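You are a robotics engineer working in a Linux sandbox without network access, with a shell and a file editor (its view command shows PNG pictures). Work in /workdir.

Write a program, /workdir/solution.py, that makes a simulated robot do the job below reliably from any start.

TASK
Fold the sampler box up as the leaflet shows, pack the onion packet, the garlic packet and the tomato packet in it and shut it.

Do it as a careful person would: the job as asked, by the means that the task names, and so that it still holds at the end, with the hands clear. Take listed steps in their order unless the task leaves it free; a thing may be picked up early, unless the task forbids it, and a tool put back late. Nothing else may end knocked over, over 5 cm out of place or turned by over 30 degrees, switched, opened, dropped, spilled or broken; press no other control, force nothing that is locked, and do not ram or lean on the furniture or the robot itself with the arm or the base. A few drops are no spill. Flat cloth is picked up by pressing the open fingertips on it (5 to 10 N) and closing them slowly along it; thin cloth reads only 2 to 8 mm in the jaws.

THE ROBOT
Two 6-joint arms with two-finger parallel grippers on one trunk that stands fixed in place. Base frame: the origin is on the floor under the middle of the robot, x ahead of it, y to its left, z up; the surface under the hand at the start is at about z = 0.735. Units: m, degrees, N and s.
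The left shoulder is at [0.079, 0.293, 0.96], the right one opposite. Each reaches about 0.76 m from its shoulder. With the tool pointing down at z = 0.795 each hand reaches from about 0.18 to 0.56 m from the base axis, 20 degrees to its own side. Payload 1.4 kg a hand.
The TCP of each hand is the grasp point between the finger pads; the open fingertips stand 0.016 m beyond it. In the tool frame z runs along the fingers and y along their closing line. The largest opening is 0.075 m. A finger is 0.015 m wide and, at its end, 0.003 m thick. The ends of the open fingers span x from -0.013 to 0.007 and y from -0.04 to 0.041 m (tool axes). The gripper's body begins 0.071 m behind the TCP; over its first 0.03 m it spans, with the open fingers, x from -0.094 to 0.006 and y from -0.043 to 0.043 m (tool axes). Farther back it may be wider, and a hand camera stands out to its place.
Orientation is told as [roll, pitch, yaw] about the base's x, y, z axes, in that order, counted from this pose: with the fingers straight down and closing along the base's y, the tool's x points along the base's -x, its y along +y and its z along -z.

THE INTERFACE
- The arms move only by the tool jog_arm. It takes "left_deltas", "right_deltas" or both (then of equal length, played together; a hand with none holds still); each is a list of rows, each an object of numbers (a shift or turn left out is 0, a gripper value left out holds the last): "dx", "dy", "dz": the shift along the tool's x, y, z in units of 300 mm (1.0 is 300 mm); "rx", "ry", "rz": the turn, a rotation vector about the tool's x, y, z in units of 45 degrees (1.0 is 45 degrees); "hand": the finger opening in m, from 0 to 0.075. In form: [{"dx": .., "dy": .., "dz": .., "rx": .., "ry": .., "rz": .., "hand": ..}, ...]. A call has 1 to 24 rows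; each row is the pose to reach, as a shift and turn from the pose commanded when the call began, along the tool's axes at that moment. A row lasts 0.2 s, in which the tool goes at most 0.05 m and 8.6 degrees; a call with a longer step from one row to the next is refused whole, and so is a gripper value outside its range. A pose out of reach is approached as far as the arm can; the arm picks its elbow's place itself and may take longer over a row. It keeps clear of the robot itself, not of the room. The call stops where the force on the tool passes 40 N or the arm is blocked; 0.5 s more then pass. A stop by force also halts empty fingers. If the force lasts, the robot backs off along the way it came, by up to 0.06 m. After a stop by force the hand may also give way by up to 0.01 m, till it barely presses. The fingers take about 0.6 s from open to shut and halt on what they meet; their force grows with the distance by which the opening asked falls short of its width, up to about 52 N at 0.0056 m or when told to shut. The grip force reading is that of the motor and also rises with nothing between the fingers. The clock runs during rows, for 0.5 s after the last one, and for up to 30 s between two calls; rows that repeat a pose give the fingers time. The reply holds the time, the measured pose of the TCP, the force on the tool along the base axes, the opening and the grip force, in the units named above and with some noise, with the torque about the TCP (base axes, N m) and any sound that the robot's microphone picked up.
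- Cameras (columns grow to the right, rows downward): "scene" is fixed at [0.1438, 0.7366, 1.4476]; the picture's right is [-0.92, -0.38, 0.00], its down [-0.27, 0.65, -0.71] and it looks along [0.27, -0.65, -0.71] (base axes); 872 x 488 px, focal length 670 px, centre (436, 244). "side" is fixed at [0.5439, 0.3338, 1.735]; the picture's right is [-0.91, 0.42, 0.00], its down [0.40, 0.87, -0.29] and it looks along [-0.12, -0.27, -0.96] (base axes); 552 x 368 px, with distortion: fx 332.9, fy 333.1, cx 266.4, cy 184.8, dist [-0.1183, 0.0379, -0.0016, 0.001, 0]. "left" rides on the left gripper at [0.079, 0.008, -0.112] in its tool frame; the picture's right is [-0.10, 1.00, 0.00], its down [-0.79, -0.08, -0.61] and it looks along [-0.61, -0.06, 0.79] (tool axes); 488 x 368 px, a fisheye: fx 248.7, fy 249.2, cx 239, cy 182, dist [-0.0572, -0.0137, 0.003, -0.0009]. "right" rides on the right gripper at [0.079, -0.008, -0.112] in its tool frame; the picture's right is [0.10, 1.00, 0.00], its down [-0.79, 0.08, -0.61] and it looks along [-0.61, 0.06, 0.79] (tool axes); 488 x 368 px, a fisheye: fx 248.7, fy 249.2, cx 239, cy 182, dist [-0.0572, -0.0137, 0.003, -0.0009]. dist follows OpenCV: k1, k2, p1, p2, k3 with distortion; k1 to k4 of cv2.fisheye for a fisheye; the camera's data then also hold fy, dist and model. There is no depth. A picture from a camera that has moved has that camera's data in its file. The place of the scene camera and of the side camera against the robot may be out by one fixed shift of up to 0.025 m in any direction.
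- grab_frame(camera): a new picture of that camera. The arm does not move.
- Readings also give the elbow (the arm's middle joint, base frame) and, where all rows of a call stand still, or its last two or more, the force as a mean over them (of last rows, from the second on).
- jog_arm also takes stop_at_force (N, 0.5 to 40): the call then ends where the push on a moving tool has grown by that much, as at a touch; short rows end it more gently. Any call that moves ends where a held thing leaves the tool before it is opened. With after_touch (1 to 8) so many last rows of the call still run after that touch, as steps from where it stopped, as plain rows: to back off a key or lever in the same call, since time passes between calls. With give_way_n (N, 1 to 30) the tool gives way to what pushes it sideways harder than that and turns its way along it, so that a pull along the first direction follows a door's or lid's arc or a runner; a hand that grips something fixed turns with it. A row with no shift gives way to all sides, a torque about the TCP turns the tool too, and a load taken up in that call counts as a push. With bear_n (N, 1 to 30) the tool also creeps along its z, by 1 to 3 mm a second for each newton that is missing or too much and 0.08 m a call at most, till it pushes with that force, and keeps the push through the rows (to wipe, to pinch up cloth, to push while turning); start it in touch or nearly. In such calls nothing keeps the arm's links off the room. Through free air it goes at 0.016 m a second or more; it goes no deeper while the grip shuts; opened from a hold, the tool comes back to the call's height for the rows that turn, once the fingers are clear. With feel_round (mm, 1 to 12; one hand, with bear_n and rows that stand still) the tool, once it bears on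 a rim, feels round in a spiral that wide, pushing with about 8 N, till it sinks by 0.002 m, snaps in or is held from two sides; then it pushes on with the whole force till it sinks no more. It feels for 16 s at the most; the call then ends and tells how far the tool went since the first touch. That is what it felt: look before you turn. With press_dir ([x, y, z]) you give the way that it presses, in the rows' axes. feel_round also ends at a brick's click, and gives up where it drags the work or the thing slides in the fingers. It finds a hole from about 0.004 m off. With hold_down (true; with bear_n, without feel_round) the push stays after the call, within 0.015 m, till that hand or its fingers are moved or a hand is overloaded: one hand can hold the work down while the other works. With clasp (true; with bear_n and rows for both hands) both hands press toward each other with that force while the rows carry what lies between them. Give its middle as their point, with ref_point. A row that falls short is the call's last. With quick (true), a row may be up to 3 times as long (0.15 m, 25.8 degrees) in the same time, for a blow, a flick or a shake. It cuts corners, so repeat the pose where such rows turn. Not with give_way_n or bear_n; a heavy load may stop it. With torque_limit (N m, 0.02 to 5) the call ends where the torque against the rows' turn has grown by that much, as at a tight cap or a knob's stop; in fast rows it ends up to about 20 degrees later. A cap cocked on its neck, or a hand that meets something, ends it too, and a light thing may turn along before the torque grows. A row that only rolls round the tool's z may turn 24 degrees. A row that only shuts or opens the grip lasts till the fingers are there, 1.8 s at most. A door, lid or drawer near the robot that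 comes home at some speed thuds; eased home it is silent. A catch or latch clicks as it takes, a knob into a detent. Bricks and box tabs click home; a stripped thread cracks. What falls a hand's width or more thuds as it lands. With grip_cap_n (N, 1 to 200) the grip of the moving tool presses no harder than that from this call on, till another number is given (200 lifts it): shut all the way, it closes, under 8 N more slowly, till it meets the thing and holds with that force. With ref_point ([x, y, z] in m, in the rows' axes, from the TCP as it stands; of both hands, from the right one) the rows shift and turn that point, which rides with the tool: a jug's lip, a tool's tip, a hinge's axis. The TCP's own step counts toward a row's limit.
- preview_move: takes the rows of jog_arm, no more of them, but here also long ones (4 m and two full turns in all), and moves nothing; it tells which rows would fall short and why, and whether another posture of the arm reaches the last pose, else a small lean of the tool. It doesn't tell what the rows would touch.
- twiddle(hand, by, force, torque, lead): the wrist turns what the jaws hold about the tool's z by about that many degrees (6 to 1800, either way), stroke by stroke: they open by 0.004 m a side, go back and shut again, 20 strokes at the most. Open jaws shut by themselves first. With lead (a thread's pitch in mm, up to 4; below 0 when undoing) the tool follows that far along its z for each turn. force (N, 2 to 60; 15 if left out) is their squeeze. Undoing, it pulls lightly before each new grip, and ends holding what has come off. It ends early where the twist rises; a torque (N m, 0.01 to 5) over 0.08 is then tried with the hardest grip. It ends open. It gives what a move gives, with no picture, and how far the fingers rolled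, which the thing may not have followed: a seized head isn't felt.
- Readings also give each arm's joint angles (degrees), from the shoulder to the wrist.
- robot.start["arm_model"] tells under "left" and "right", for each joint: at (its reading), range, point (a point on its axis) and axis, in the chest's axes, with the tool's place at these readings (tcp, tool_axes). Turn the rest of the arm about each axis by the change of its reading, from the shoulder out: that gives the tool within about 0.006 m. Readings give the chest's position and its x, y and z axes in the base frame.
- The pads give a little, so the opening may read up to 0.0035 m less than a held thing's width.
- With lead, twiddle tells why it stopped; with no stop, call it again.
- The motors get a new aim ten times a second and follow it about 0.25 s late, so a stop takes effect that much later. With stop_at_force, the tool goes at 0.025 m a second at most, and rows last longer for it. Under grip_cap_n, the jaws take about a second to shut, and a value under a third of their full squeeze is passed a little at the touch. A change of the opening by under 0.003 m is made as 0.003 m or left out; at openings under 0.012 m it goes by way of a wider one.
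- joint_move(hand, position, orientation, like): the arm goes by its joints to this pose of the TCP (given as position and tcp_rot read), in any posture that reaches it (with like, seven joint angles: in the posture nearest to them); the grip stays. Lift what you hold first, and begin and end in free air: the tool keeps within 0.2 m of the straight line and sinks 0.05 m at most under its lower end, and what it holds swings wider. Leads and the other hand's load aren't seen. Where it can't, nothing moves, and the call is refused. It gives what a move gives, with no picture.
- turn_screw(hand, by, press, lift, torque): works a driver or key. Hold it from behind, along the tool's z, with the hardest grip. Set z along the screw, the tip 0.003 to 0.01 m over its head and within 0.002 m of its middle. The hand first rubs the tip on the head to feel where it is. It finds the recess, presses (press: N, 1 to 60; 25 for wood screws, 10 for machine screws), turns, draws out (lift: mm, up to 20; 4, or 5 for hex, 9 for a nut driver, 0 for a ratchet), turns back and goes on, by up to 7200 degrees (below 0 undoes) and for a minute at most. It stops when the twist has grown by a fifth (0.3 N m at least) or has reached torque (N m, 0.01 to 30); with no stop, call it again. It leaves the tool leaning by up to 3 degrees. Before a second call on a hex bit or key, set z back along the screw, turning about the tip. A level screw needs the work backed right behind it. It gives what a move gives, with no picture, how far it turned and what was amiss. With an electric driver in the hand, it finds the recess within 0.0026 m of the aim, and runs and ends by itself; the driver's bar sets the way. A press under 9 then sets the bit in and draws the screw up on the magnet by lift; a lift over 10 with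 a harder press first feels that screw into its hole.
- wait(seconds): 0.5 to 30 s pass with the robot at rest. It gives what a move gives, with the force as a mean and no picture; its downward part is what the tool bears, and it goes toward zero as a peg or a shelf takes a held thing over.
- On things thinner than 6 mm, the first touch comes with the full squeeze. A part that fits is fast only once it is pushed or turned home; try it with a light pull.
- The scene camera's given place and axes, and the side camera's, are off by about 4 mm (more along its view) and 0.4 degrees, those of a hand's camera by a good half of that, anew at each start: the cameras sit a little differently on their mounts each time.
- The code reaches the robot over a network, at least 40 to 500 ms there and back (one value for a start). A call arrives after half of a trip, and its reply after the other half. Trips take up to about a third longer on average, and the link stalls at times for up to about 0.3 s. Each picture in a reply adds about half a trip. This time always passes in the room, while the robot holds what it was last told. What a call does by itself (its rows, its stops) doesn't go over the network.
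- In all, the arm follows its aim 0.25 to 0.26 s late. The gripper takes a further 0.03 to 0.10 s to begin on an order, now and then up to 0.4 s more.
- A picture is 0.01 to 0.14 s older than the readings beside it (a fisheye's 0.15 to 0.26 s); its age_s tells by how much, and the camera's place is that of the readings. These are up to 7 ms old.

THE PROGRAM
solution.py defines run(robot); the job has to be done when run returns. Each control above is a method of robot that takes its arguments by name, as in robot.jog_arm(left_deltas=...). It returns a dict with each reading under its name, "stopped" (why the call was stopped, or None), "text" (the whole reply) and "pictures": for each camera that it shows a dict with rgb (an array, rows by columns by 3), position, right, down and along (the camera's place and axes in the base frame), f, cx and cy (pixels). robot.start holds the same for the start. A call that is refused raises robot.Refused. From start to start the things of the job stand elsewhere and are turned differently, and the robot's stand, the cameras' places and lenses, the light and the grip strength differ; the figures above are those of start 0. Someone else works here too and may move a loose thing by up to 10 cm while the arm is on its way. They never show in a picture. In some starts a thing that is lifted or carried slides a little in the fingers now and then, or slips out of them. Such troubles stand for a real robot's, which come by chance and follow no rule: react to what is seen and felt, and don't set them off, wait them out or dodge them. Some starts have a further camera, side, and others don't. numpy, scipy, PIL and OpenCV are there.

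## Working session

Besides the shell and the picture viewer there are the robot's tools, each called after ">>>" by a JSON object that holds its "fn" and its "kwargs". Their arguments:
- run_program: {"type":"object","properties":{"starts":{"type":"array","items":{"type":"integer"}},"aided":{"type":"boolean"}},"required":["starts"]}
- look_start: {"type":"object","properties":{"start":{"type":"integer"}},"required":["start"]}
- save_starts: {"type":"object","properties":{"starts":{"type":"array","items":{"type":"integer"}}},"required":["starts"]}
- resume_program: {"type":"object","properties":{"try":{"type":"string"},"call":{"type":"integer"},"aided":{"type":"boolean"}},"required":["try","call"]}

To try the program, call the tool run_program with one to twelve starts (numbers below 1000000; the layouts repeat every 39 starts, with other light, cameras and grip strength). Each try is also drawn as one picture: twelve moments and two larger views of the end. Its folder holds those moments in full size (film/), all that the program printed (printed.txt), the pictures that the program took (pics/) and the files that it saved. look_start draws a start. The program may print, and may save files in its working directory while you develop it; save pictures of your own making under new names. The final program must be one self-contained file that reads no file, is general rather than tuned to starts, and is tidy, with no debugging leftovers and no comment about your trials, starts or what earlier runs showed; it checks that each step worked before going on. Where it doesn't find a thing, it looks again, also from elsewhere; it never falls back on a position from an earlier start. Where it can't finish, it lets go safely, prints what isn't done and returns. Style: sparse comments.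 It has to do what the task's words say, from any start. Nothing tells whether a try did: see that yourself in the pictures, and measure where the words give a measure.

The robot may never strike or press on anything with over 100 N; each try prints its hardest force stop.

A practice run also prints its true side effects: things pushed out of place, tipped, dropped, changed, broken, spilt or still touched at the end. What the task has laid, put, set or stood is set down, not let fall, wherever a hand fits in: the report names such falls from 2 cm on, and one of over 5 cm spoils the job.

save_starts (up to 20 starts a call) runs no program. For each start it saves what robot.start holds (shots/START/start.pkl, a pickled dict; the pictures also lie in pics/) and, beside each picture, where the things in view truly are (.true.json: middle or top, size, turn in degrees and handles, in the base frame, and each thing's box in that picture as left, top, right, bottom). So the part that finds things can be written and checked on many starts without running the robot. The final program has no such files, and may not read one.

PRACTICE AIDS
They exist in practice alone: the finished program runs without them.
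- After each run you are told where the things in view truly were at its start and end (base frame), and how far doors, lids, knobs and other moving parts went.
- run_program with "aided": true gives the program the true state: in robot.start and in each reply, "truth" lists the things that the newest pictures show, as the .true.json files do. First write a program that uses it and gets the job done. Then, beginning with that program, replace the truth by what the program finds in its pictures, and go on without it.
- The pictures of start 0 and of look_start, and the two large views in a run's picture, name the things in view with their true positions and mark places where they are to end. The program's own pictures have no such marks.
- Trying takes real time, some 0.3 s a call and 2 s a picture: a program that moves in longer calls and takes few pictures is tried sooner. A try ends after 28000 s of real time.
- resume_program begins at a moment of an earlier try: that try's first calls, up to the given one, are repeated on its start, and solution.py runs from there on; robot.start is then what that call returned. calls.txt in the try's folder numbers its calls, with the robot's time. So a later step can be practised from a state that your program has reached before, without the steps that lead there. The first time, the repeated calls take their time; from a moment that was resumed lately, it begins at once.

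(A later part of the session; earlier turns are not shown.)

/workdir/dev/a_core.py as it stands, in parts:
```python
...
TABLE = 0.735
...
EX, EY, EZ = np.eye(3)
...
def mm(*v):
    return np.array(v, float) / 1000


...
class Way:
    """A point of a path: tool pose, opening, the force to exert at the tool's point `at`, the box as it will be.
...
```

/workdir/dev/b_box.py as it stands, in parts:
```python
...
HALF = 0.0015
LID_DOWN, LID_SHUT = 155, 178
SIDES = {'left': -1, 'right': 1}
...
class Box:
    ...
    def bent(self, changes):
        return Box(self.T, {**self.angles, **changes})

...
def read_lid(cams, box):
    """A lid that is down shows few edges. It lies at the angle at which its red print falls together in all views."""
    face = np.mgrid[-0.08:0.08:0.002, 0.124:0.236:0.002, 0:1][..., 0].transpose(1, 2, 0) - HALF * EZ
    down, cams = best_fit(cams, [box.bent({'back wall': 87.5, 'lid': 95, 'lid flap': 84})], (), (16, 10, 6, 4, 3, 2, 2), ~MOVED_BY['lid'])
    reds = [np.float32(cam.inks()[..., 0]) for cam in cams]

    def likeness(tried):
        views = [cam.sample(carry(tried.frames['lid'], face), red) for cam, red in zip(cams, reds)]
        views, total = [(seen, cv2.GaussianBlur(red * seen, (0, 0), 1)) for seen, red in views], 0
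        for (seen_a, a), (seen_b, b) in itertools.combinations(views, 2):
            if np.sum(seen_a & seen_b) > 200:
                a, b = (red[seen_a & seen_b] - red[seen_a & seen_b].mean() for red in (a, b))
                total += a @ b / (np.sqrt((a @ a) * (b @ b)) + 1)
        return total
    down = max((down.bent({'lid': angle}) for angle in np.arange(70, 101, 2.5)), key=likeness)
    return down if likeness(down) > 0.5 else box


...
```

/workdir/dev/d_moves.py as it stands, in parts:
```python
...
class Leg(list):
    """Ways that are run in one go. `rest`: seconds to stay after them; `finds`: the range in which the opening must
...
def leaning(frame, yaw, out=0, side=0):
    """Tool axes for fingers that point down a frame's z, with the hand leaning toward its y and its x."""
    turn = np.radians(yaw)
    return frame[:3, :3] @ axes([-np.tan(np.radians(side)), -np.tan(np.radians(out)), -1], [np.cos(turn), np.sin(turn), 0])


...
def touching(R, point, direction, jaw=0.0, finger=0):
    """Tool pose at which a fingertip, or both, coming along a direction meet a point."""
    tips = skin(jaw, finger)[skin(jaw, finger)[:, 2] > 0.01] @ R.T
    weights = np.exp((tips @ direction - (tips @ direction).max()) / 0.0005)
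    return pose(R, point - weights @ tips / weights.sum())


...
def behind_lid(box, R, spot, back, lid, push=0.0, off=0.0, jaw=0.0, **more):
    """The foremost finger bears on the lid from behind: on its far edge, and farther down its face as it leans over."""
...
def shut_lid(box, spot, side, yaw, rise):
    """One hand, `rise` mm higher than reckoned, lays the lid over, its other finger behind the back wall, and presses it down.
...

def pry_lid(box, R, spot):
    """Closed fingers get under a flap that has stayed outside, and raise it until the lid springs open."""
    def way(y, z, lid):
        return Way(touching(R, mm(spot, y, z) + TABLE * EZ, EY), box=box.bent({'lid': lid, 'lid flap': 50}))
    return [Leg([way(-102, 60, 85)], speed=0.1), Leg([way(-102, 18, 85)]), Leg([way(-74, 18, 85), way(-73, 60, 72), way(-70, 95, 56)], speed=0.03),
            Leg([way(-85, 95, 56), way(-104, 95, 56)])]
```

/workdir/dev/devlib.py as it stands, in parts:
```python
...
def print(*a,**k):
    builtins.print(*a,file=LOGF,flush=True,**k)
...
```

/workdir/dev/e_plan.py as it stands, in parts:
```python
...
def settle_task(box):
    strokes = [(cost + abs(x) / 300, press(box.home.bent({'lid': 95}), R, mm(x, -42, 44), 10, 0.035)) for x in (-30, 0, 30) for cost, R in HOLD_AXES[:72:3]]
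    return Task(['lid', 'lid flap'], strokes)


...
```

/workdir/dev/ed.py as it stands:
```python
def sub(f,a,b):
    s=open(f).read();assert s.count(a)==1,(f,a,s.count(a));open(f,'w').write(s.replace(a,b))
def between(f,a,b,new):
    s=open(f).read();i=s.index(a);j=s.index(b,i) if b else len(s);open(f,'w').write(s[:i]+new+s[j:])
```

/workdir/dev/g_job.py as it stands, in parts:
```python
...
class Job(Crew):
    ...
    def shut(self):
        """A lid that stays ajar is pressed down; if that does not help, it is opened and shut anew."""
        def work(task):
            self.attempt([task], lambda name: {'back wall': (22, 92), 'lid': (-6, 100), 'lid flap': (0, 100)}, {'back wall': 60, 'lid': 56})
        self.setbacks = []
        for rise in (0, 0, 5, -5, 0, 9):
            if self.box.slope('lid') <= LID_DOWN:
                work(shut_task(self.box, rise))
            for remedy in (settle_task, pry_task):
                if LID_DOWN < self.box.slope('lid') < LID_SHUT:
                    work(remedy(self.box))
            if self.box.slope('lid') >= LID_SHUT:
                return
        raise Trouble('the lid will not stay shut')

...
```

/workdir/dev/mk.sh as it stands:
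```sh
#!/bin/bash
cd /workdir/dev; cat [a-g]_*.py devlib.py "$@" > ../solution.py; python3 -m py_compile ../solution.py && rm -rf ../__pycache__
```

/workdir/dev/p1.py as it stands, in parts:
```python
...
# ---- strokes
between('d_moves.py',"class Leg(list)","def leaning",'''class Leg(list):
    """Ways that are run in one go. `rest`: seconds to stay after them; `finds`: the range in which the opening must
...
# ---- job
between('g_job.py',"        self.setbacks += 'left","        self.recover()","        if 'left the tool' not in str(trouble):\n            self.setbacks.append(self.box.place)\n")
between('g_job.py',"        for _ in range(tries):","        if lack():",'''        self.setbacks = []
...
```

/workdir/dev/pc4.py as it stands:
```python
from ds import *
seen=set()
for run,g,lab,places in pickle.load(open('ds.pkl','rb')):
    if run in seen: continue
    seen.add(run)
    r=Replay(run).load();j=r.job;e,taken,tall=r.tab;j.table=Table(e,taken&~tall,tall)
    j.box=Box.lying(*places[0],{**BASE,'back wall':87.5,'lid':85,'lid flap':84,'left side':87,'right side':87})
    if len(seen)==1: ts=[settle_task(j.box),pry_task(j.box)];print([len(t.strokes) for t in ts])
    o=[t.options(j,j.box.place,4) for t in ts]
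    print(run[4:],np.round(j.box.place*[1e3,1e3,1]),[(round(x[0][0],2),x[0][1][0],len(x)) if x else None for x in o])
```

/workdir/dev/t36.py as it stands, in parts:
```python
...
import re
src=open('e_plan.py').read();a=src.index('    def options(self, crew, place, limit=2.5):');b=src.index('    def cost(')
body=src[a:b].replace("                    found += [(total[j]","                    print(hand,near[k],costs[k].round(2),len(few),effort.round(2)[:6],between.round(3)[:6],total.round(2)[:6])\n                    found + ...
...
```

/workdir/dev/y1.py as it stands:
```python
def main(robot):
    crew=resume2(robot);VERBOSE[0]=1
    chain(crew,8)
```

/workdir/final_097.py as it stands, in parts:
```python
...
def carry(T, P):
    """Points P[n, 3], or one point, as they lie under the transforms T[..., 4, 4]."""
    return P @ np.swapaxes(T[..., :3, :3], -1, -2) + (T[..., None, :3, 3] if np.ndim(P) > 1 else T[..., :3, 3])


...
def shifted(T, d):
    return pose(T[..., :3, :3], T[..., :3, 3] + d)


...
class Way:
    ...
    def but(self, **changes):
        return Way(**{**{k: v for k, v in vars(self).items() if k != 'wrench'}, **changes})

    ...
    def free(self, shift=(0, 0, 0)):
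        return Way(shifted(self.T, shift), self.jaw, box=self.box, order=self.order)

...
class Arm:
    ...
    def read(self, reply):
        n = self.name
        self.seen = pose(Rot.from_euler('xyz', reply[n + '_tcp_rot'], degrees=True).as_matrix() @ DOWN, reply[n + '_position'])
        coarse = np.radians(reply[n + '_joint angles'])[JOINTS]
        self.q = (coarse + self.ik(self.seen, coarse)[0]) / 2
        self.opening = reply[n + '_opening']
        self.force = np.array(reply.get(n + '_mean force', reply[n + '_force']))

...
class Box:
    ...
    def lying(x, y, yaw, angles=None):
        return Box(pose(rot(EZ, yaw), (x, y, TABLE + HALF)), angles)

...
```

```bash
cd /workdir/dev && sed -i 's/^LS=.*/LS=np.arange(76,104,1.)/' pc2.py && python3 pc2.py | tail -5
```

```text
still
  shut 95(0.92) 96(0.93) 95(0.96) 96(0.83) 95(0.73) 96(0.86) 96(0.89) 96(0.63) 96(0.86) 94(0.78) 95(0.93) 96(0.85) 95(0.91) 95(0.83) 95(0.47) 95(0.35) 96(0.94) 96(0.53) 95(0.79) 95(0.46) 95(0.86) 96(0.91) 96(0.92) 96(0.75) 96(0.95) 96(0.63) 95(0.67) 95(0.83) 96(0.95) 95(0.89) 96(0.71) 95(0.90) 96(0.90) 96(0.70) 94(0.65) 94(0.65) 95(0.48) 96(0.47) 96(0.91) 95(0.86) 95(0.88) 95(0.85) 94(0.83) 95(0.56) 96(0.79) 95(0.71) 95(0.71) 96(0.83) 94(0.83) 94(0.57) 96(0.87) 96(0.60) 95(0.91) 95(0.67) 96(0.95) 96(0.91)
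  ? 79(0.90)
  in 85(0.54) 85(0.75)
  out 80(0.76) 83(0.76) 83(0.76) 86(0.56) 86(0.71)
```

```bash
cd /workdir/dev && python3 - <<'E'
from ed import sub,between
between('d_moves.py','def pry_lid',None,'''def pry_lid(box, R, spot):
    """Closed fingers get under a flap that has stayed outside, and raise the lid by it."""
    def way(y, z, lid):
        return Way(touching(R, mm(spot, y, z) + TABLE * EZ, EY), box=box.bent({'lid': lid, 'lid flap': 55}))
    return [Leg([way(-106, 60, 85)], speed=0.1), Leg([way(-106, 22, 85)]),
            Leg([way(-70, 22, 85), way(-69, 58, 73), way(-58, 90, 62), way(-45, 114, 52)], speed=0.03),
            Leg([way(-65, 110, 52), way(-95, 110, 52)])]
''')
sub('b_box.py',"np.arange(70, 101, 2.5)","range(68, 100)")
sub('b_box.py',"155, 178","155, 180")
sub('e_plan.py',"mm(x, -42, 44), 10, 0.035","mm(x, -42, 44), 5, 0.035")
sub('g_job.py',"(settle_task, pry_task)","(pry_task, settle_task)")
sub('g_job.py',"A lid that stays ajar is pressed down; if that does not help, it is opened and shut anew.","A lid that stays ajar is raised again if its flap is outside, and else pressed down.")
E
python3 pc4.py | grep -c None; ./mk.sh y1.py st.py
```

```text
1
```

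>>> {"fn": "resume_program", "kwargs": {"try": "098_start30327", "call": 1286, "aided": true}}

```text
start 30327: the program ran to its end; ended at 2577 s after 338 calls; force stops 0; side effects: none; picture: runs/108_start30327/film.png
truly, at the start (base frame, m): sampler box middle [0.38, 0.166, 0.736], turned -109.0 degrees; onion packet middle [0.49, -0.259, 0.751], turned 44.0 degrees; sampler box inside top [0.381, 0.165, 0.738], turned -109.0 degrees; garlic packet middle [0.55, -0.194, 0.751], turned 47.0 degrees; tomato packet middle [0.609, -0.129, 0.751], turned 50.0 degrees; sampler box right side middle [0.34, 0.052, 0.736], turned to 0.0 degrees (shut 90.0, open 0.0); sampler box right front ear middle [0.25, 0.084, 0.736], turned to -0.0 degrees (shut 90.0, open 0.0); sampler box front wall middle [0.292, 0.197, 0.736], turned to -0.0 degrees (shut 90.0, open 0.0); sampler box wall top middle [0.267, 0.206, 0.736], turned to -0.0 degrees (shut 90.0, open 0.0); sampler box right back ear middle [0.427, 0.022, 0.736], turned to 0.0 degrees (shut 90.0, open 0.0); sampler box inner wall middle [0.242, 0.214, 0.736], turned to -0.0 degrees (shut 90.0, open 0.0); sampler box back wall middle [0.467, 0.135, 0.736], turned to -0.0 degrees (shut 90.0, open 0.0); sampler box left side middle [0.42, 0.279, 0.736], turned to 0.0 degrees (shut 90.0, open 0.0); sampler box left front ear middle [0.33, 0.31, 0.736], turned to -0.0 degrees (shut 90.0, open 0.0); sampler box right lid wing middle [0.516, 0.001, 0.736], turned to 0.0 degrees (shut 90.0, open 0.0); sampler box lid middle [0.55, 0.106, 0.736], turned to -0.0 degrees (shut 90.0, open 0.0)
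truly, at the end (base frame, m): sampler box inside top [0.443, 0.095, 0.738], turned 19.0 degrees; sampler box back wall middle [0.421, 0.16, 0.76], turned to 87.4 degrees (shut 90.0, open 0.0); sampler box lid middle [0.442, 0.1, 0.781], turned to 94.4 degrees (shut 90.0, open 0.0); sampler box left lid wing middle [0.356, 0.069, 0.764], turned to 92.8 degrees (shut 90.0, open 0.0); sampler box left side middle [0.353, 0.062, 0.76], turned to 89.5 degrees (shut 90.0, open 0.0); packet tray middle [0.55, -0.194, 0.74], turned -43.0 degrees; sampler box right side middle [0.535, 0.125, 0.76], turned to 89.5 degrees (shut 90.0, open 0.0); sampler box wall top middle [0.465, 0.031, 0.784], turned to 89.2 degrees (shut 90.0, open 0.0); sampler box inner wall middle [0.464, 0.035, 0.761], turned to 89.9 degrees (shut 90.0, open 0.0); sampler box front wall middle [0.467, 0.028, 0.76], turned to 89.4 degrees (shut 90.0, open 0.0)
truly, parts that move: sampler box right side turns from 90 (shut) to 0 (open) degrees: 0 at the start, 0 to 89.5 on the way, 89.5 at the end; sampler box right front ear turns from 90 (shut) to 0 (open) degrees: -0 at the start, -0 to -0 on the way, -0 at the end; sampler box front wall turns from 90 (shut) to 0 (open) degrees: -0 at the start, -0 to 89.4 on the way, 89.4 at the end; sampler box wall top turns from 90 (shut) to 0 (open) degrees: -0 at the start, -0 to 89.3 on the way, 89.2 at the end; sampler box right back ear turns from 90 (shut) to 0 (open) degrees: 0 at the start, 0 to 0 on the way, 0 at the end; sampler box inner wall turns from 90 (shut) to 0 (open) degrees: -0 at the start, -0 to 89.9 on the way, 89.9 at the end; sampler box back wall turns from 90 (shut) to 0 (open) degrees: -0 at the start, -0 to 90.5 on the way, 87.4 at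 the end; sampler box left side turns from 90 (shut) to 0 (open) degrees: 0 at the start, 0 to 89.5 on the way, 89.5 at the end
```

```bash
cd /workdir && cut -c1-170 runs/108_start30327/log.txt
```

```text
098_start30327
  =  | off: RB90/0 LF90/0 RF90/0 I90/0 | 415,52,21 err 13,0,0 tilt 0 cpu 0.6
  share 0.71 2 429,51,21 415,52,21
> lid flap right z 21,52,-83 x -77,61,19 hold None err 14,-1,0 t 2021.9 cpu 0.2
   jaw 0.0/0.0 g0 e -1,-1,-2 F 1,0,2 x 0 lag 9 
   jaw 0.0/0.0 g0 e 0,-2,-5 F 0,-1,-4 x 0 lag 18 B80 L60
   jaw 0.0/0.0 g0 e 2,-1,0 F -9,2,0 x 0 lag 4 B80 L60
  = B79/80 L61/60 P63/63 | off: RB90/0 LF90/0 RF90/0 I90/0 | 414,57,22 err 15,0,-1 tilt 0 cpu 8.5
> lid left z 0,-76,-65 x -100,0,0 hold 3,-79,32 err 16,0,0 t 2054.5 cpu 0.4
   jaw 73.4/75.0 g0 e 0,1,0 F 0,-1,3 x 0 lag 9 
   jaw 65.8/66.0 g1 e 2,-2,1 F -2,5,-2 x 0 lag 23 B88 L73
   jaw 65.8/66.0 g0 e 3,0,-3 F -2,1,-1 x -2 lag 9 B85 L76
   jaw 65.8/66.0 g0 e 3,0,-3 F -1,1,0 x 0,0 lag 1 B85 L76 aid e -2,3,-6 box -15,3,0 0
   jaw 65.8/66.0 g1 e 2,-2,-3 F -2,4,1 x 0,0 lag 14 B86 L79 P72 aid e -4,-3,1 box -14,5,0 1
   jaw 65.5/64.0 g0 e 2,3,-3 F -3,8,6 x 0,-1 lag 14 B86 L83 P62 aid e 0,3,19 box -12,8,0 0
   jaw 75.0/75.0 g0 e 3,1,7 F -3,7,13 x 0,0 lag 48 B87 L82 P62 aid e 0,3,3 box -11,3,0 0
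   jaw 75.0/75.0 g0 e -1,3,-3 F 4,-3,-2 x 0,0 lag 7 B86 L83 P62 aid e 0,2,4 box -13,2,0 0
  = B88/86 L83/83 P84/62 | off: RB90/0 LF90/0 RF90/0 | 423,55,25 err 14,3,0 tilt 0 cpu 8.9
  share 0.69 2 439,56,25 423,55,25
> lid flap right z 21,52,-83 x -77,61,19 hold None err 16,1,0 t 2105.8 cpu 0.3
   jaw 0.3/0.0 g0 e 2,-2,3 F 1,1,3 x 0 lag 12 
   jaw 0.3/0.0 g0 e 0,-1,-2 F 3,0,-3 x 0 lag 15 B78 L60
   jaw 0.3/0.0 g0 e 1,-3,4 F -11,4,0 x 0 lag 5 B78 L60
  = B89/78 L46/60 P77/62 | off: RB90/0 LF90/0 RF90/0 | 421,58,25 err 15,-4,0 tilt 0 cpu 8.6
> lid left z 0,-80,-60 x -100,0,0 hold 3,-79,32 err 14,0,0 t 2140.7 cpu 0.4
   jaw 75.0/75.0 g0 e -4,0,2 F 1,-1,2 x 0 lag 8 
   jaw 66.6/66.0 g1 e 2,-3,0 F 0,4,-5 x 0 lag 30 B87 L75
   jaw 66.4/66.0 g0 e 4,-3,-2 F -1,2,-3 x -2 lag 10 B85 L76
   jaw 66.4/66.0 g0 e 4,-2,-2 F 0,0,-2 x 0,0 lag 2 B85 L76 aid e -2,3,-5 box -13,3,0 0
   jaw 66.6/66.0 g1 e 4,-3,-1 F -1,4,-1 x 0,0 lag 16 B86 L79 aid e -2,-2,4 box -12,4,0 0
   jaw 63.8/64.0 g2 e 3,2,-6 F -1,7,1 x -6,-3 lag 26 B86 L83 P61 aid e 0,3,19 box -11,10,0 0
   jaw 75.0/75.0 g0 e 3,3,2 F -2,5,11 x 0,0 lag 44 B86 L83 P61 aid e 1,3,7 box -12,6,0 0
   jaw 75.0/75.0 g0 e -1,1,-2 F 4,-5,-2 x 0,0 lag 6 B86 L83 P61 aid e 1,3,7 box -12,6,0 0
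  = B88/86 L83/83 P84/61 | off: RB90/0 LF90/0 RF90/0 | 424,59,27 err 14,2,0 tilt 0 cpu 8.3
> lid flap right z 21,52,-83 x -98,11,-18 hold None err 14,1,-1 t 2192.7 cpu 0.2
   jaw 0.0/0.0 g0 e 0,-1,0 F 1,-1,3 x 0 lag 11 
   jaw 0.0/0.0 g0 e 0,-1,-3 F -1,0,-3 x 0 lag 15 B78 L60
   jaw 0.0/0.0 g0 e 1,-2,2 F -9,2,0 x 0 lag 3 B78 L60
  = B81/78 L56/60 P66/61 | off: RB90/0 LF90/0 RF90/0 | 424,63,26 err 13,0,0 tilt 0 cpu 8.6
  share 0.70 2 438,64,26 424,63,26
> lid left z 0,-78,-62 x -100,0,0 hold 1,-79,32 err 14,1,0 t 2226.4 cpu 0.5
   jaw 75.0/75.0 g0 e -1,0,-1 F 2,0,3 x 0 lag 6 
   jaw 66.1/66.0 g1 e 4,-6,6 F -1,5,-3 x 0 lag 20 B89 L70 P63
   jaw 66.1/66.0 g0 e 1,-1,-3 F 0,1,-2 x 0 lag 6 B85 L75 P63
   jaw 66.1/66.0 g0 e 1,0,-4 F 0,1,-2 x 0,0 lag 8 B85 L75 P63 aid e 0,2,-6 box -12,1,0 0
   jaw 66.1/66.0 g1 e 2,-1,-3 F 0,3,-2 x 0,0 lag 20 B86 L78 P74 aid e -2,-1,3 box -12,7,0 1
   jaw 63.6/64.0 g4 e 4,3,5 F 1,11,16 x 4,0 lag 35 B86 L79 P72 aid e 2,3,25 box -9,8,0 0
   jaw 75.0/75.0 g1 e 4,-2,5 F -3,5,11 x 0,0 lag 49 B90 L86 P30 aid e 3,4,7 box -9,3,0 0
   jaw 75.0/75.0 g0 e -3,0,-2 F 4,-3,-3 x 0,0 lag 6 B87 L86 P50 aid e 3,4,7 box -14,6,0 0
  = B88/87 L79/86 P84/50 | off: RB90/0 LF90/0 RF90/0 | 423,63,27 err 15,-1,0 tilt 0 cpu 9.1
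  share 0.62 2 429,51,24 423,63,27
  share 0.55 2 437,61,26 423,63,27
  =  | off: RB90/0 LF90/0 RF90/0 L79/86 P84/50 | 423,63,27 err 13,-8,-1 tilt 0 cpu 0.6
  share 0.63 2 427,50,24 423,63,27
> lid flap right z 21,52,-83 x -77,61,19 hold None err 4,-13,-3 t 2294.1 cpu 1.4
   jaw 0.0/0.0 g0 e -1,-1,-1 F 1,0,2 x 0 lag 14 
   jaw 0.0/0.0 g0 e 3,0,5 F -1,-1,-4 x 0 lag 17 B79 L60 P53
   jaw 0.0/0.0 g0 e 4,-3,1 F -6,2,1 x 0 lag 5 B79 L60 P53
  = B80/79 L59/60 P54/53 | off: RB90/0 LF90/0 RF90/0 | 422,65,27 err 14,-1,0 tilt 0 cpu 8.4
> lid left z 0,-77,-64 x -100,0,0 hold 1,-79,32 err 16,1,0 t 2328.8 cpu 0.5
   jaw 75.0/75.0 g0 e -2,1,1 F 0,0,4 x 0 lag 6 
   jaw 66.1/66.0 g1 e 3,-4,4 F -1,5,-2 x 0 lag 21 B88 L70 P56
   jaw 66.1/66.0 g0 e 2,2,-3 F -2,3,-1 x 0 lag 3 B85 L74 P56
   jaw 66.1/66.0 g0 e 1,1,-4 F 0,2,-2 x 0,0 lag 5 B85 L74 P56 aid e 1,2,-6 box -11,1,0 0
   jaw 66.1/66.0 g1 e 2,0,-3 F -1,4,0 x 0,0 lag 17 B86 L78 P79 aid e 5,0,2 box -11,7,0 0
   jaw 63.8/64.0 g5 e 2,4,2 F -3,11,8 x 0,0 lag 17 B86 L78 P78 aid e 14,-3,15 box -10,8,0 0
   jaw 73.1/75.0 g1 e 3,1,1 F -3,4,9 x 0,0 lag 43 B87 L89 P32 aid e 0,1,-3 box -10,4,0 0
   jaw 73.1/75.0 g0 e 0,-1,1 F 3,-4,-2 x 0,0 lag 6 B87 L86 P50 aid e 0,1,-2 box -11,5,0 0
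  = B88/87 L78/86 P84/50 | off: RB90/0 LF90/0 RF90/0 | 426,65,27 err 15,-1,0 tilt 0 cpu 8.5
  share 0.70 2 439,68,26 426,65,27
> lid flap right z 21,52,-83 x -98,11,-18 hold None err 13,3,-1 t 2376.7 cpu 0.2
   jaw 0.0/0.0 g0 e 1,1,-1 F 0,0,3 x 0 lag 13 
   jaw 0.0/0.0 g0 e -1,2,-5 F 1,-1,-4 x 0 lag 17 B80 L60 P54
   jaw 0.0/0.0 g0 e 1,-1,1 F -10,2,0 x 0 lag 4 B80 L60 P54
  = B81/80 L59/60 P57/54 | off: RB90/0 LF90/0 RF90/0 | 424,77,24 err 13,1,0 tilt 0 cpu 8.0
  share 0.75 2 458,82,30 443,83,29
> lid left z 0,-75,-66 x -100,0,0 hold -24,-79,32 err 15,-1,1 t 2412.9 cpu 0.7
   jaw 73.1/75.0 g0 e 0,1,-1 F 0,0,2 x 0 lag 8 
   jaw 66.1/66.0 g1 e 6,-5,6 F -3,6,0 x 0 lag 13 B89 L72
   jaw 66.1/66.0 g0 e 2,2,-5 F -2,3,1 x -3 lag 8 B85 L76
   jaw 66.1/66.0 g0 e 2,2,-5 F -3,2,2 x 0,0 lag 7 B85 L76 aid e 1,3,-3 box -16,2,0 0
   jaw 66.1/66.0 g1 e 0,-1,-5 F -2,4,1 x -2,0 lag 19 B86 L78 P76 aid e -4,-1,1 box -14,5,0 0
   jaw 63.3/64.0 g1 e 2,2,-5 F -5,9,0 x -6,-2 lag 27 B86 L78 P77 aid e 3,2,24 box -11,8,0 0
   jaw 75.0/75.0 g1 e 1,4,-7 F -3,4,8 x 0,0 lag 39 B87 L88 P36 aid e 5,2,12 box -11,8,0 0
   jaw 75.0/75.0 g0 e -1,1,-2 F 5,-4,-2 x 0,0 lag 7 B87 L86 P50 aid e 5,2,12 box -11,8,0 0
  = B88/87 L90/86 P84/50 | off: RB90/0 RF90/0 | 444,83,25 err 12,4,0 tilt 0 cpu 9.4
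> lid flap right z 21,52,-83 x -98,11,-18 hold None err 13,1,-1 t 2470.2 cpu 0.3
   jaw 0.0/0.0 g0 e 0,-1,0 F 1,1,2 x 0 lag 12 
   jaw 0.0/0.0 g0 e -1,-1,-5 F 0,-1,-3 x 0 lag 18 B80 L61 P53
   jaw 0.0/0.0 g0 e 1,-1,-1 F -9,2,0 x 0 lag 1 B80 L61 P53
  = B82/80 L59/61 P56/53 | off: RB90/0 RF90/0 | 442,94,22 err 12,0,1 tilt 0 cpu 9.4
! the lid will not stay shut LS89 RS89 LB89 LF90? F89 T89 I90 B80 L61 LW93 RW95 P53 t 2486.7
> lid left z 0,-75,-66 x -100,0,0 hold -22,-79,32 err 13,-1,0 t 2505.8 cpu 0.3
   jaw 75.0/75.0 g0 e 0,0,-1 F 2,1,3 x 0 lag 10 
   jaw 66.4/66.0 g1 e 3,-3,0 F -1,5,-3 x 0 lag 24 B89 L68 P56
   jaw 66.4/66.0 g0 e 3,-2,-3 F -1,0,-3 x -2 lag 13 B85 L74 P56
   jaw 66.4/66.0 g0 e 3,-2,-3 F 1,-1,-2 x 0,0 lag 4 B85 L74 P56 aid e -2,2,-4 box -9,3,0 0
   jaw 66.4/66.0 g2 e 3,-2,-3 F 2,2,0 x 0,0 lag 15 B85 L75 P95 aid e -3,0,3 box -9,3,0 0
   jaw 63.6/64.0 g1 e 1,0,-5 F 0,5,3 x -4,0 lag 16 B87 L86 P95 aid e -5,1,4 box -9,4,0 0
   jaw 73.6/75.0 g2 e 0,2,-5 F -4,4,9 x 0,0 lag 38 B87 L94 P85 aid e 0,1,-6 box -10,5,0 0
   jaw 73.4/75.0 g0 e -2,-1,-1 F 5,-4,-3 x 0,0 lag 7 B87 L94 P85 aid e 0,1,-5 box -10,5,0 0
  = B88/87 L94/94 P84/85 | off: RB90/0 RF90/0 | 444,94,19 err 14,0,0 tilt 0 cpu 8.9
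mark 8 t 2545.9
  = LW81/93 RW83/95 | off: RB90/0 RF90/0 | 444,94,19 err 13,0,0 tilt 0 cpu 2.5
mark 9 t 2558.8
! None LS90 RS90 LB89? LF90? F89 T89 I90 B87 L94 LW93 RW95? P85 t 2558.8
end LS90 RS90 LB89? LF90? F89 T89 I90 B87 L94 LW93 RW95? P85 | 444,94,736,19,0
```

```bash
cd /workdir/dev && cat sq.py; ls ../runs | grep -E '^(08[5-9]|09[0-9]|10[0-2])' | tr '\n' ' '; cut -c1-150 ../runs/102_start30327/log.txt
```

```text
import sys,glob,pickle,re,numpy as np
for d in sys.argv[1:]:
    d='/workdir/runs/'+d
    s,LOG=pickle.load(open(d+'/log.pkl','rb'))[:2]
    L=open(d+'/log.txt').read().splitlines()
    k=[i for i,l in enumerate(L) if l.startswith('mark 7')] or [0]
    ts=[float(re.search(r' t (\S+)',l)[1]) for l in L[k[0]:] if l.startswith('> lid ')]
    TT={};out=[];last=None
    for e in LOG:
        r=e['r'];fresh={t['name'] for t in r.get('truth',[])};TT.update({t['name']:t for t in r.get('truth',[])})
        if ts[0]-1<r['t']:
            row='/'.join('%.0f'%TT['sampler box '+n]['now']+'?'*('sampler box '+n not in fresh) for n in ('back wall','lid','lid flap'))
            row+=''.join('*'+l[:40] for l in r['text'].splitlines() if 'heard' in l)+('!'+r['stopped'][:20] if r.get('stopped') else '')
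            if row!=last: out.append(row)
            last=row
    print(d.split('/')[-1],*out)
085_start22 086_start22 087_start7 088_start10 088_start18 088_start21 088_start22 088_start23 088_start27 088_start28 088_start3 088_start37 088_start39 088_start7 088_start9 089_start39 090_start39 091_start10 092_start41 092_start44 092_start52 092_start55 092_start57 092_start58 092_start61 092_start62 092_start63 092_start66 092_start76 092_start78 093_start118 093_start120 093_start121 093_start123 093_start124 093_start125 093_start126 093_start127 093_start128 093_start129 093_start131 093_start132 094_start120 094_start173 094_start176 094_start177 094_start181 094_start182 094_start184 094_start185 094_start186 094_start187 094_start188 094_start189 095_start184 096_start57 097_start190 097_start191 097_start192 097_start194 097_start196 097_start199 097_start202 097_start205 097_start208 097_start213 097_start217 097_start223 098_start11978 098_start13004 098_start2242 098_start30327 098_start3457 098_start351066 098_start39523 098_start5070 098_start585037 098_start780449 098_start8231 098_start97523 102_start30327 098_start30327
  =  | off: RS90/0 RF90/0 RW90/98 | 410,26,19 err 14,-1,0 tilt 0 cpu 0.7
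> lid left z 0,-34,-94 x -100,0,0 hold 3,-79,31 err 15,0,0 t 1788.0 cpu 0.3
   jaw 75.0/75.0 g0 e 1,0,-1 F 1,0,3 x 0 lag 6 
   jaw 75.0/75.0 g0 e 0,-4,6 F 1,0,5 x 0 lag 16 RB90 B90 L44
   jaw 75.0/75.0 g0 e -1,-3,2 F -5,5,4 x 1 lag 16 RB90 B90 L59
   jaw 66.4/66.0 g0 e 0,-1,-1 F -2,2,0 x 0,0 lag 3 RB90 B90 L60 aid e 0,2,-4 box -13,4,0 0
   jaw 66.4/66.0 g1 e 0,-2,-2 F 0,4,0 x 0,0 lag 16 B90 L64 P101 aid e 2,2,5 box -13,8,0 0
   jaw 64.1/64.0 g2 e 1,1,-1 F -4,9,8 x 0,-2 lag 17 B89 L78 P108 aid e 3,4,5 box -12,6,0 0
   jaw 75.0/75.0 g0 e 1,3,-5 F -3,4,8 x 0,0 lag 39 B88 L95 P84 aid e -1,3,-1 box -13,7,0 0
   jaw 75.0/75.0 g0 e -1,0,-2 F 4,-4,-2 x 0,0 lag 7 B88 L95 P84 aid e 0,2,0 box -13,7,0 0
  = B93/88 L84/95 P79/84 | off: RF90/0 RW90/97 | 410,28,19 err 13,-2,0 tilt 0 cpu 8.4
mark 8 t 1834.2
  = LW85/95 RW85/97 | off: RF90/0 L84/95 | 410,28,19 err 17,-2,0 tilt 0 cpu 2.5
mark 9 t 1846.8
! None LS90 RS90 LB90? RB90? LF90? F89 T90 I89 B88 L95 LW95? RW97? P84? t 1846.8
end LS90 RS90 LB90? RB90? LF90? F89 T90 I89 B88 L95 LW95? RW97? P84 | 410,28,736,19,0
```

```bash
cd /workdir/dev && python3 - <<'E'
from ed import sub,between
between('d_moves.py','def shut_lid','def pry_lid','''def shut_lid(box, spot, side, yaw, rise):
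    """One hand, `rise` mm higher than reckoned, lays the lid over, its other finger behind the back wall, and presses it down.
    The second hand backs the box at first; then it bears on the flap and leads it in behind the front wall.
    A lid that has lost its spring would not follow the finger back up, so its flap is turned in where it stands."""
    back, lid, flap = (box.angles[name] for name in ('back wall', 'lid', 'lid flap'))
    leans, limp = [20, 36, 42, 36, 24] if lid < 30 else [45, 58, 49, 34, 24], back > 72 and lid > 45
    wall, half, bear = (back + 1, min(lid + 2, 66), 0) if limp else (88, 64, 2.5)

    def way(back, lid, push, aid=None, jaw=0.075, off=0.0):
        R = leaning(np.eye(4), yaw, np.interp(back + lid, [100, 130, 140, 160, 180], leans), side)
        way = behind_lid(box.bent({'lid flap': 95} if lid > 65 else {}), R, spot, back, lid, push, off, jaw, aid=aid)
        return way.but(T=shifted(way.T, mm(0, 0, rise)), force=way.force - (0.85 * aid[2][1] * EY if aid else 0))

    def at(y, z):
        return mm(0, y, z) + TABLE * EZ, EY, np.zeros(3)

    def wall_at(lid):
        return np.interp(lid, [half, 80], [wall, 88])

    def on_flap(lid, flap, push, off=0.0):
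        F = box.bent({'back wall': wall_at(lid), 'lid': lid, 'lid flap': flap}).frames['lid flap']
        return carry(F, mm(0, 271, -1.5 - off)), F[:3, 2], push * F[:3, 2]

    def holding(*aids):
        return [way(wall, half, bear, aid, 0.066) for aid in aids]
    if lid < 30:
        over = [way(b, l, 1.5) for b, l in np.linspace((back, lid), (88, max(lid, 2)), 4)] + [way(88, l, 2.5) for l in (12, 24, 36, 50) if l > lid]
        held = way(88, 64, 3)
    elif limp:
        over, held = [way(wall, half, 0, off=0.005)], way(wall, half, 0, jaw=0.066)
    else:
        over = [way(b, l, 1.5) for b, l in np.linspace((back, lid), (max(back, 69), 59), 3)]
        over += [way(b, 58, 0, jaw=0.066).but(force=-5 * EY) for b in (74, 82, 90) if b > back]
        held = way(88, 64, 3, jaw=0.066)
    start, away = way(back, lid, 0, off=0.024 if lid < 30 else 0.016), at(-100, 72)
    sinking = [way(wall_at(l), l, bear + push, on_flap(l, 108, 4), jaw) for l, push, jaw in np.linspace((half + 4, 2.5, 0.066), (80, 4.5, 0.064), 3)]
    last = way(90, 90, 0, away)
    return [Leg([start.free(0.05 * EZ)], speed=0.1), Leg([start]), Leg(over, speed=0.05), Leg([held], firm=3, speed=0.04),
            Leg(holding(at(-104, 50), at(-104, 100), on_flap(half - 1, flap, 0, 8)), speed=0.1),
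            Leg(holding(*(on_flap(half + n, *how) for n, how in enumerate(((flap, 0.5), (flap + 12, 2), (92, 3.5), (108, 4))))), firm=5, speed=0.03),
            Leg(sinking, firm=5, speed=0.02),
            Leg([way(88, 82, 7, at(-68, 58), 0.063), way(88, 86, 7, away), way(88, 92, 9, away)], 1, speed=0.03),
            Leg([last.but(T=shifted(last.T, mm(0, y, z))) for y, z in ((0, 0), (14, 12), (48, 36))], speed=0.04)]


''')
E
cat > cmp.py <<'E'
import glob,numpy as np
A={};exec(open('/workdir/final_097.py').read(),A)
B={};exec(''.join(open(f).read() for f in sorted(glob.glob('/workdir/dev/[a-g]_*.py'))),B)
for ang in ((40,3,55),(52,50,60)):
    L=[]
    for M,more in ((A,()),(B,(0,))):
        b=M['Box'].lying(0,0,0,{**dict.fromkeys(M['NAMES'][1:],90.),**dict(zip(('back wall','lid','lid flap'),ang))})
        L.append([w for leg in M['shut_lid'](b,0,14,0,*more) for w in leg])
    print(len(L[0]),len(L[1]),max(max(np.abs(a.T-b.T).max(),np.abs(a.force-b.force).max(),abs(a.jaw-b.jaw),np.abs(np.array(a.aid or 0)-np.array(b.aid or 0)).max()) for a,b in zip(*L)))
E
python3 cmp.py; ./mk.sh y1.py st.py
```

```text
27 27 0.2785158662596918
25 25 0.2785158662596918
```

>>> {"fn": "resume_program", "kwargs": {"try": "098_start30327", "call": 1286, "aided": true}}

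```text
start 30327: the program ran to its end; ended at 2537 s after 351 calls; force stops 0; side effects: none; picture: runs/109_start30327/film.png
truly, at the start (base frame, m): sampler box middle [0.38, 0.166, 0.736], turned -109.0 degrees; onion packet middle [0.49, -0.259, 0.751], turned 44.0 degrees; sampler box inside top [0.381, 0.165, 0.738], turned -109.0 degrees; garlic packet middle [0.55, -0.194, 0.751], turned 47.0 degrees; tomato packet middle [0.609, -0.129, 0.751], turned 50.0 degrees; sampler box right side middle [0.34, 0.052, 0.736], turned to 0.0 degrees (shut 90.0, open 0.0); sampler box right front ear middle [0.25, 0.084, 0.736], turned to -0.0 degrees (shut 90.0, open 0.0); sampler box front wall middle [0.292, 0.197, 0.736], turned to -0.0 degrees (shut 90.0, open 0.0); sampler box wall top middle [0.267, 0.206, 0.736], turned to -0.0 degrees (shut 90.0, open 0.0); sampler box right back ear middle [0.427, 0.022, 0.736], turned to 0.0 degrees (shut 90.0, open 0.0); sampler box inner wall middle [0.242, 0.214, 0.736], turned to -0.0 degrees (shut 90.0, open 0.0); sampler box back wall middle [0.467, 0.135, 0.736], turned to -0.0 degrees (shut 90.0, open 0.0); sampler box left side middle [0.42, 0.279, 0.736], turned to 0.0 degrees (shut 90.0, open 0.0); sampler box left front ear middle [0.33, 0.31, 0.736], turned to -0.0 degrees (shut 90.0, open 0.0); sampler box right lid wing middle [0.516, 0.001, 0.736], turned to 0.0 degrees (shut 90.0, open 0.0); sampler box lid middle [0.55, 0.106, 0.736], turned to -0.0 degrees (shut 90.0, open 0.0)
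truly, at the end (base frame, m): sampler box middle [0.416, 0.062, 0.736], turned 26.0 degrees; sampler box inside top [0.415, 0.064, 0.738], turned 26.0 degrees; sampler box back wall middle [0.385, 0.126, 0.76], turned to 87.4 degrees (shut 90.0, open 0.0); sampler box lid middle [0.413, 0.069, 0.781], turned to 94.4 degrees (shut 90.0, open 0.0); sampler box left lid wing middle [0.332, 0.028, 0.764], turned to 95.6 degrees (shut 90.0, open 0.0); sampler box right side middle [0.503, 0.104, 0.76], turned to 89.6 degrees (shut 90.0, open 0.0); sampler box left side middle [0.328, 0.021, 0.76], turned to 89.6 degrees (shut 90.0, open 0.0); packet tray middle [0.55, -0.194, 0.74], turned -43.0 degrees; sampler box wall top middle [0.444, 0.003, 0.784], turned to 88.5 degrees (shut 90.0, open 0.0); sampler box lid flap middle [0.441, 0.01, 0.76], turned to 85.2 degrees (shut 90.0, open 0.0); sampler box inner wall middle [0.443, 0.006, 0.761], turned to 90.7 degrees (shut 90.0, open 0.0); sampler box front wall middle [0.446, 0.0, 0.76], turned to 89.4 degrees (shut 90.0, open 0.0)
truly, parts that move: sampler box right side turns from 90 (shut) to 0 (open) degrees: 0 at the start, 0 to 89.7 on the way, 89.6 at the end; sampler box right front ear turns from 90 (shut) to 0 (open) degrees: -0 at the start, -0 to -0 on the way, -0 at the end; sampler box front wall turns from 90 (shut) to 0 (open) degrees: -0 at the start, -0 to 89.4 on the way, 89.4 at the end; sampler box wall top turns from 90 (shut) to 0 (open) degrees: -0 at the start, -0 to 89.3 on the way, 88.5 at the end; sampler box right back ear turns from 90 (shut) to 0 (open) degrees: 0 at the start, 0 to 89.3 on the way, 89.3 at the end; sampler box inner wall turns from 90 (shut) to 0 (open) degrees: -0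 at the start, -0 to 90.7 on the way, 90.7 at the end; sampler box back wall turns from 90 (shut) to 0 (open) degrees: -0 at the start, -0 to 87.5 on the way, 87.4 at the end; sampler box left side turns from 90 (shut) to 0 (open) degrees: 0 at the start, 0 to 89.6 on the way, 89.6 at the end
```

```bash
cd /workdir && cut -c1-150 runs/109_start30327/log.txt
```

```text
098_start30327
  =  | off: RB90/0 LF90/0 RF90/0 I90/0 | 415,52,21 err 13,0,0 tilt 0 cpu 0.6
  share 0.71 2 430,52,21 415,52,21
> lid flap right z 21,52,-83 x -77,61,19 hold None err 15,0,0 t 2021.6 cpu 0.2
   jaw 0.0/0.0 g0 e 1,-1,-2 F 1,0,2 x 0 lag 9 
   jaw 0.0/0.0 g0 e 1,-2,-5 F 0,-1,-2 x 0 lag 17 B80 L60
   jaw 0.0/0.0 g0 e 1,0,0 F -9,2,-1 x 0 lag 4 B79 L60
  = B79/79 L60/60 P63/63 | off: RB90/0 LF90/0 RF90/0 I90/0 | 414,57,22 err 15,0,-1 tilt 0 cpu 8.5
> lid left z 0,-76,-65 x -100,0,0 hold 3,-79,32 err 16,-1,0 t 2053.9 cpu 0.4
   jaw 73.4/75.0 g0 e 0,1,0 F -1,0,3 x 0 lag 9 
   jaw 73.4/75.0 g0 e 2,-1,1 F -4,4,2 x 0 lag 5 
   jaw 66.4/66.0 g0 e 2,0,2 F -4,4,3 x 0 lag 8 
   jaw 66.4/66.0 g0 e 2,-1,2 F -4,3,2 x 0,0 lag 7  aid e 0,2,-6 box -14,6,0 0
   jaw 66.6/66.0 g1 e 2,-3,2 F -3,4,3 x 0,-3 lag 12 P109 aid e -1,4,1 box -14,4,0 0
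   jaw 63.8/64.0 g2 e 4,-10,7 F -2,5,11 x 5,-3 lag 38 B85 L73 LW93 P114 aid e 0,-2,-3 box -13,-9,0 0
   jaw 75.0/75.0 g0 e 4,-5,6 F -3,4,11 x 0,0 lag 51 B86 L83 LW93 P92 aid e -2,0,-5 box -14,-11,0 0
   jaw 75.0/75.0 g0 e 1,0,-2 F 3,-3,-2 x 0,0 lag 8 B86 L82 LW93 P92 aid e -1,0,-4 box -13,-10,0 0
  = B88/86 L90/82 P84/92 | off: RB90/0 LF90/0 RF90/0 | 425,43,21 err 11,9,0 tilt 0 cpu 8.7
  share 0.56 2 457,90,22 425,43,21
  =  | off: RB90/0 RF90/0 L90/82 P84/92 | 425,43,21 err 8,12,0 tilt 0 cpu 0.6
  share 0.57 2 458,87,22 425,43,21
  share 0.38 2 426,79,21 425,43,21
  share 0.52 2 454,72,21 425,43,21
  share 0.58 2 452,79,22 425,43,21
> lid flap right z 21,52,-83 x -77,61,19 hold None err 27,36,1 t 2129.3 cpu 1.7
   jaw 0.0/0.0 g21 e 2,-1,1 F 1,-1,2 x 0 lag 15 
   jaw 0.0/0.0 g21 e -1,0,-5 F -2,-1,-4 x 0 lag 19 
   jaw 0.0/0.0 g21 e 1,-2,1 F -10,2,0 x 0 lag 5 
  = B88/86 L85/82 P84/92 | off: RB90/0 RF90/0 | 411,65,26 err 9,12,0 tilt 0 cpu 8.5
> lid left z 0,-31,-95 x -100,0,0 hold None err 14,0,0 t 2160.8 cpu 0.2
   jaw 0.0/0.0 g44 e 0,1,25 F 1,5,18 x 0 lag 48 
   jaw 0.0/0.0 g45 e -1,1,24 F 0,5,18 x 0 lag 55 
   jaw 0.0/0.0 g45 e 1,0,-4 F 0,1,-3 x 0 lag 17 
  = B88/86 L83/83 P84/92 | off: RB90/0 RF90/0 | 413,64,26 err 11,2,-1 tilt 0 cpu 8.9
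  share 0.68 2 433,110,25 413,64,26
  share 0.75 2 423,73,26 413,64,26
  share 0.67 2 434,105,26 413,64,26
  share 0.69 2 422,75,25 413,64,26
  share 0.68 2 434,103,26 413,64,26
  share 0.67 2 435,103,26 413,64,26
! no way to get at the lid flap LS89 RS90 LB89 LF90? F89 T89 I90? B86 L83 LW94 RW96 P92 t 2217.2
  = B88/86 L83/83 P84/92 | off: RB90/0 RF90/0 | 413,64,26 err 10,7,0 tilt 0 cpu 8.8
> lid left z 0,-31,-95 x 72,66,-21 hold None err 13,0,-1 t 2242.3 cpu 0.3
   jaw 0.0/0.0 g45 e -4,1,24 F 0,1,19 x 0 lag 47 RB89
   jaw 0.0/0.0 g44 e -4,1,23 F -3,5,18 x 0 lag 55 RB89
   jaw 0.0/0.0 g44 e -2,-3,-2 F 0,1,-3 x 0 lag 16 RB89 LW97
  = B88/86 L83/83 P84/92 | off: RF90/0 | 414,63,26 err 12,3,0 tilt 0 cpu 8.5
> lid flap right z 21,52,-83 x -98,11,-18 hold None err 13,-1,-1 t 2272.9 cpu 0.2
   jaw 0.0/0.0 g0 e 1,-1,0 F 1,0,2 x 0 lag 14 
   jaw 0.0/0.0 g0 e -1,-1,-5 F 0,-2,-3 x 0 lag 18 
   jaw 0.0/0.0 g0 e 2,-1,1 F -11,3,-1 x 0 lag 4 
  = B88/86 L84/83 P84/92 | off: RF90/0 | 414,63,26 err 10,6,0 tilt 0 cpu 8.2
> lid left z 0,-31,-95 x 72,66,-21 hold None err 14,-1,-1 t 2303.2 cpu 0.2
   jaw 0.0/0.0 g45 e -2,1,23 F -2,2,19 x 0 lag 47 
   jaw 0.0/0.0 g44 e -2,2,22 F -2,5,20 x 0 lag 55 LW99
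   jaw 0.0/0.0 g45 e -1,0,-4 F 0,0,-3 x 0 lag 18 LW100
  = B88/86 L83/84 P84/92 | off: RF90/0 | 415,62,26 err 12,3,0 tilt 0 cpu 8.2
> lid flap right z 21,52,-83 x -98,11,-18 hold None err 13,-1,-1 t 2333.3 cpu 0.2
   jaw 0.0/0.0 g0 e 0,0,0 F 0,0,3 x 0 lag 12 
   jaw 0.0/0.0 g0 e -1,0,-5 F -1,-1,-3 x 0 lag 18 
   jaw 0.0/0.0 g0 e 3,-1,4 F -8,3,1 x 0 lag 4 
  = B88/86 L84/84 P84/92 | off: RF90/0 | 415,63,26 err 10,5,-1 tilt 0 cpu 8.9
> lid left z 0,-31,-95 x 72,66,-21 hold None err 14,-2,-1 t 2364.3 cpu 0.2
   jaw 0.0/0.0 g45 e -1,0,23 F -1,2,18 x 0 lag 46 
   jaw 0.0/0.0 g45 e -1,0,22 F -2,3,19 x 0 lag 54 LW102
   jaw 0.0/0.0 g44 e -2,-1,-4 F -1,1,-3 x 0 lag 18 LW103
  = B88/86 L84/84 P84/92 | off: RF90/0 LW95/103 | 416,62,26 err 12,2,-1 tilt 0 cpu 8.0
> lid flap right z 21,52,-83 x -98,11,-18 hold None err 14,-2,-1 t 2394.1 cpu 0.2
   jaw 0.0/0.0 g0 e -1,-2,0 F 1,0,2 x 0 lag 12 
   jaw 0.0/0.0 g0 e -1,-1,-6 F -2,0,-4 x 0 lag 19 
   jaw 0.0/0.0 g0 e 1,-3,1 F -10,1,-1 x 0 lag 3 
  = B88/86 L84/84 P84/92 | off: RF90/0 LW95/103 | 416,62,26 err 11,5,-1 tilt 0 cpu 8.6
> lid left z 0,-31,-95 x 72,66,-21 hold None err 15,-3,-1 t 2424.8 cpu 0.3
   jaw 0.0/0.0 g44 e -2,0,22 F -2,2,18 x 0 lag 47 
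   jaw 0.0/0.0 g45 e -2,0,21 F -2,4,18 x 0 lag 55 LW107
   jaw 0.0/0.0 g44 e -2,0,-3 F 0,1,-3 x 0 lag 17 LW108
  = B88/87 L84/85 P84/91 | off: RF90/0 LW95/108 | 416,62,26 err 12,1,-1 tilt 0 cpu 8.4
! the lid will not stay shut LS89 RS90 LB89? RB89 LF90? F89 T89 I90? B87 L85 LW108 RW96 P91 t 2441.1
> lid flap right z 21,52,-83 x -77,61,19 hold None err 15,1,0 t 2459.1 cpu 0.2
   jaw 0.0/0.0 g0 e 0,-1,2 F 0,1,2 x 0 lag 12 
   jaw 0.0/0.0 g0 e 0,1,-6 F -1,-1,-3 x 0 lag 18 
   jaw 0.0/0.0 g0 e 1,0,7 F -11,3,1 x 0 lag 4 
  = B88/87 L86/85 P84/91 | off: RF90/0 LW95/108 | 416,62,26 err 10,9,-1 tilt 0 cpu 7.8
> lid left z 0,-31,-95 x -100,0,0 hold None err 13,1,0 t 2490.0 cpu 0.2
   jaw 0.0/0.0 g40 e 0,1,2 F 1,0,7 x 0 lag 27 L94 LW97 P85
   jaw 0.0/0.0 g41 e 1,2,1 F 0,1,9 x 0 lag 35 L94 LW96 P85
   jaw 0.0/0.0 g41 e 1,0,-3 F 1,1,-2 x 0 lag 16 L94 LW96 P85
  = B88/87 L94/94 P84/85 | off: RF90/0 | 416,62,26 err 13,0,-1 tilt 0 cpu 8.1
mark 8 t 2506.2
  = LW77/96 RW83/96 | off: RF90/0 | 416,62,26 err 14,1,-1 tilt 0 cpu 2.3
mark 9 t 2518.6
! None LS90 RS90 LB90? RB89? LF90? F89? T88 I91 B87 L94 LW96 RW96? P85 t 2518.6
end LS90 RS90 LB90? RB89? LF90? F89 T88 I91 B87 L94 LW96 RW96? P85 | 416,62,736,26,0
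```

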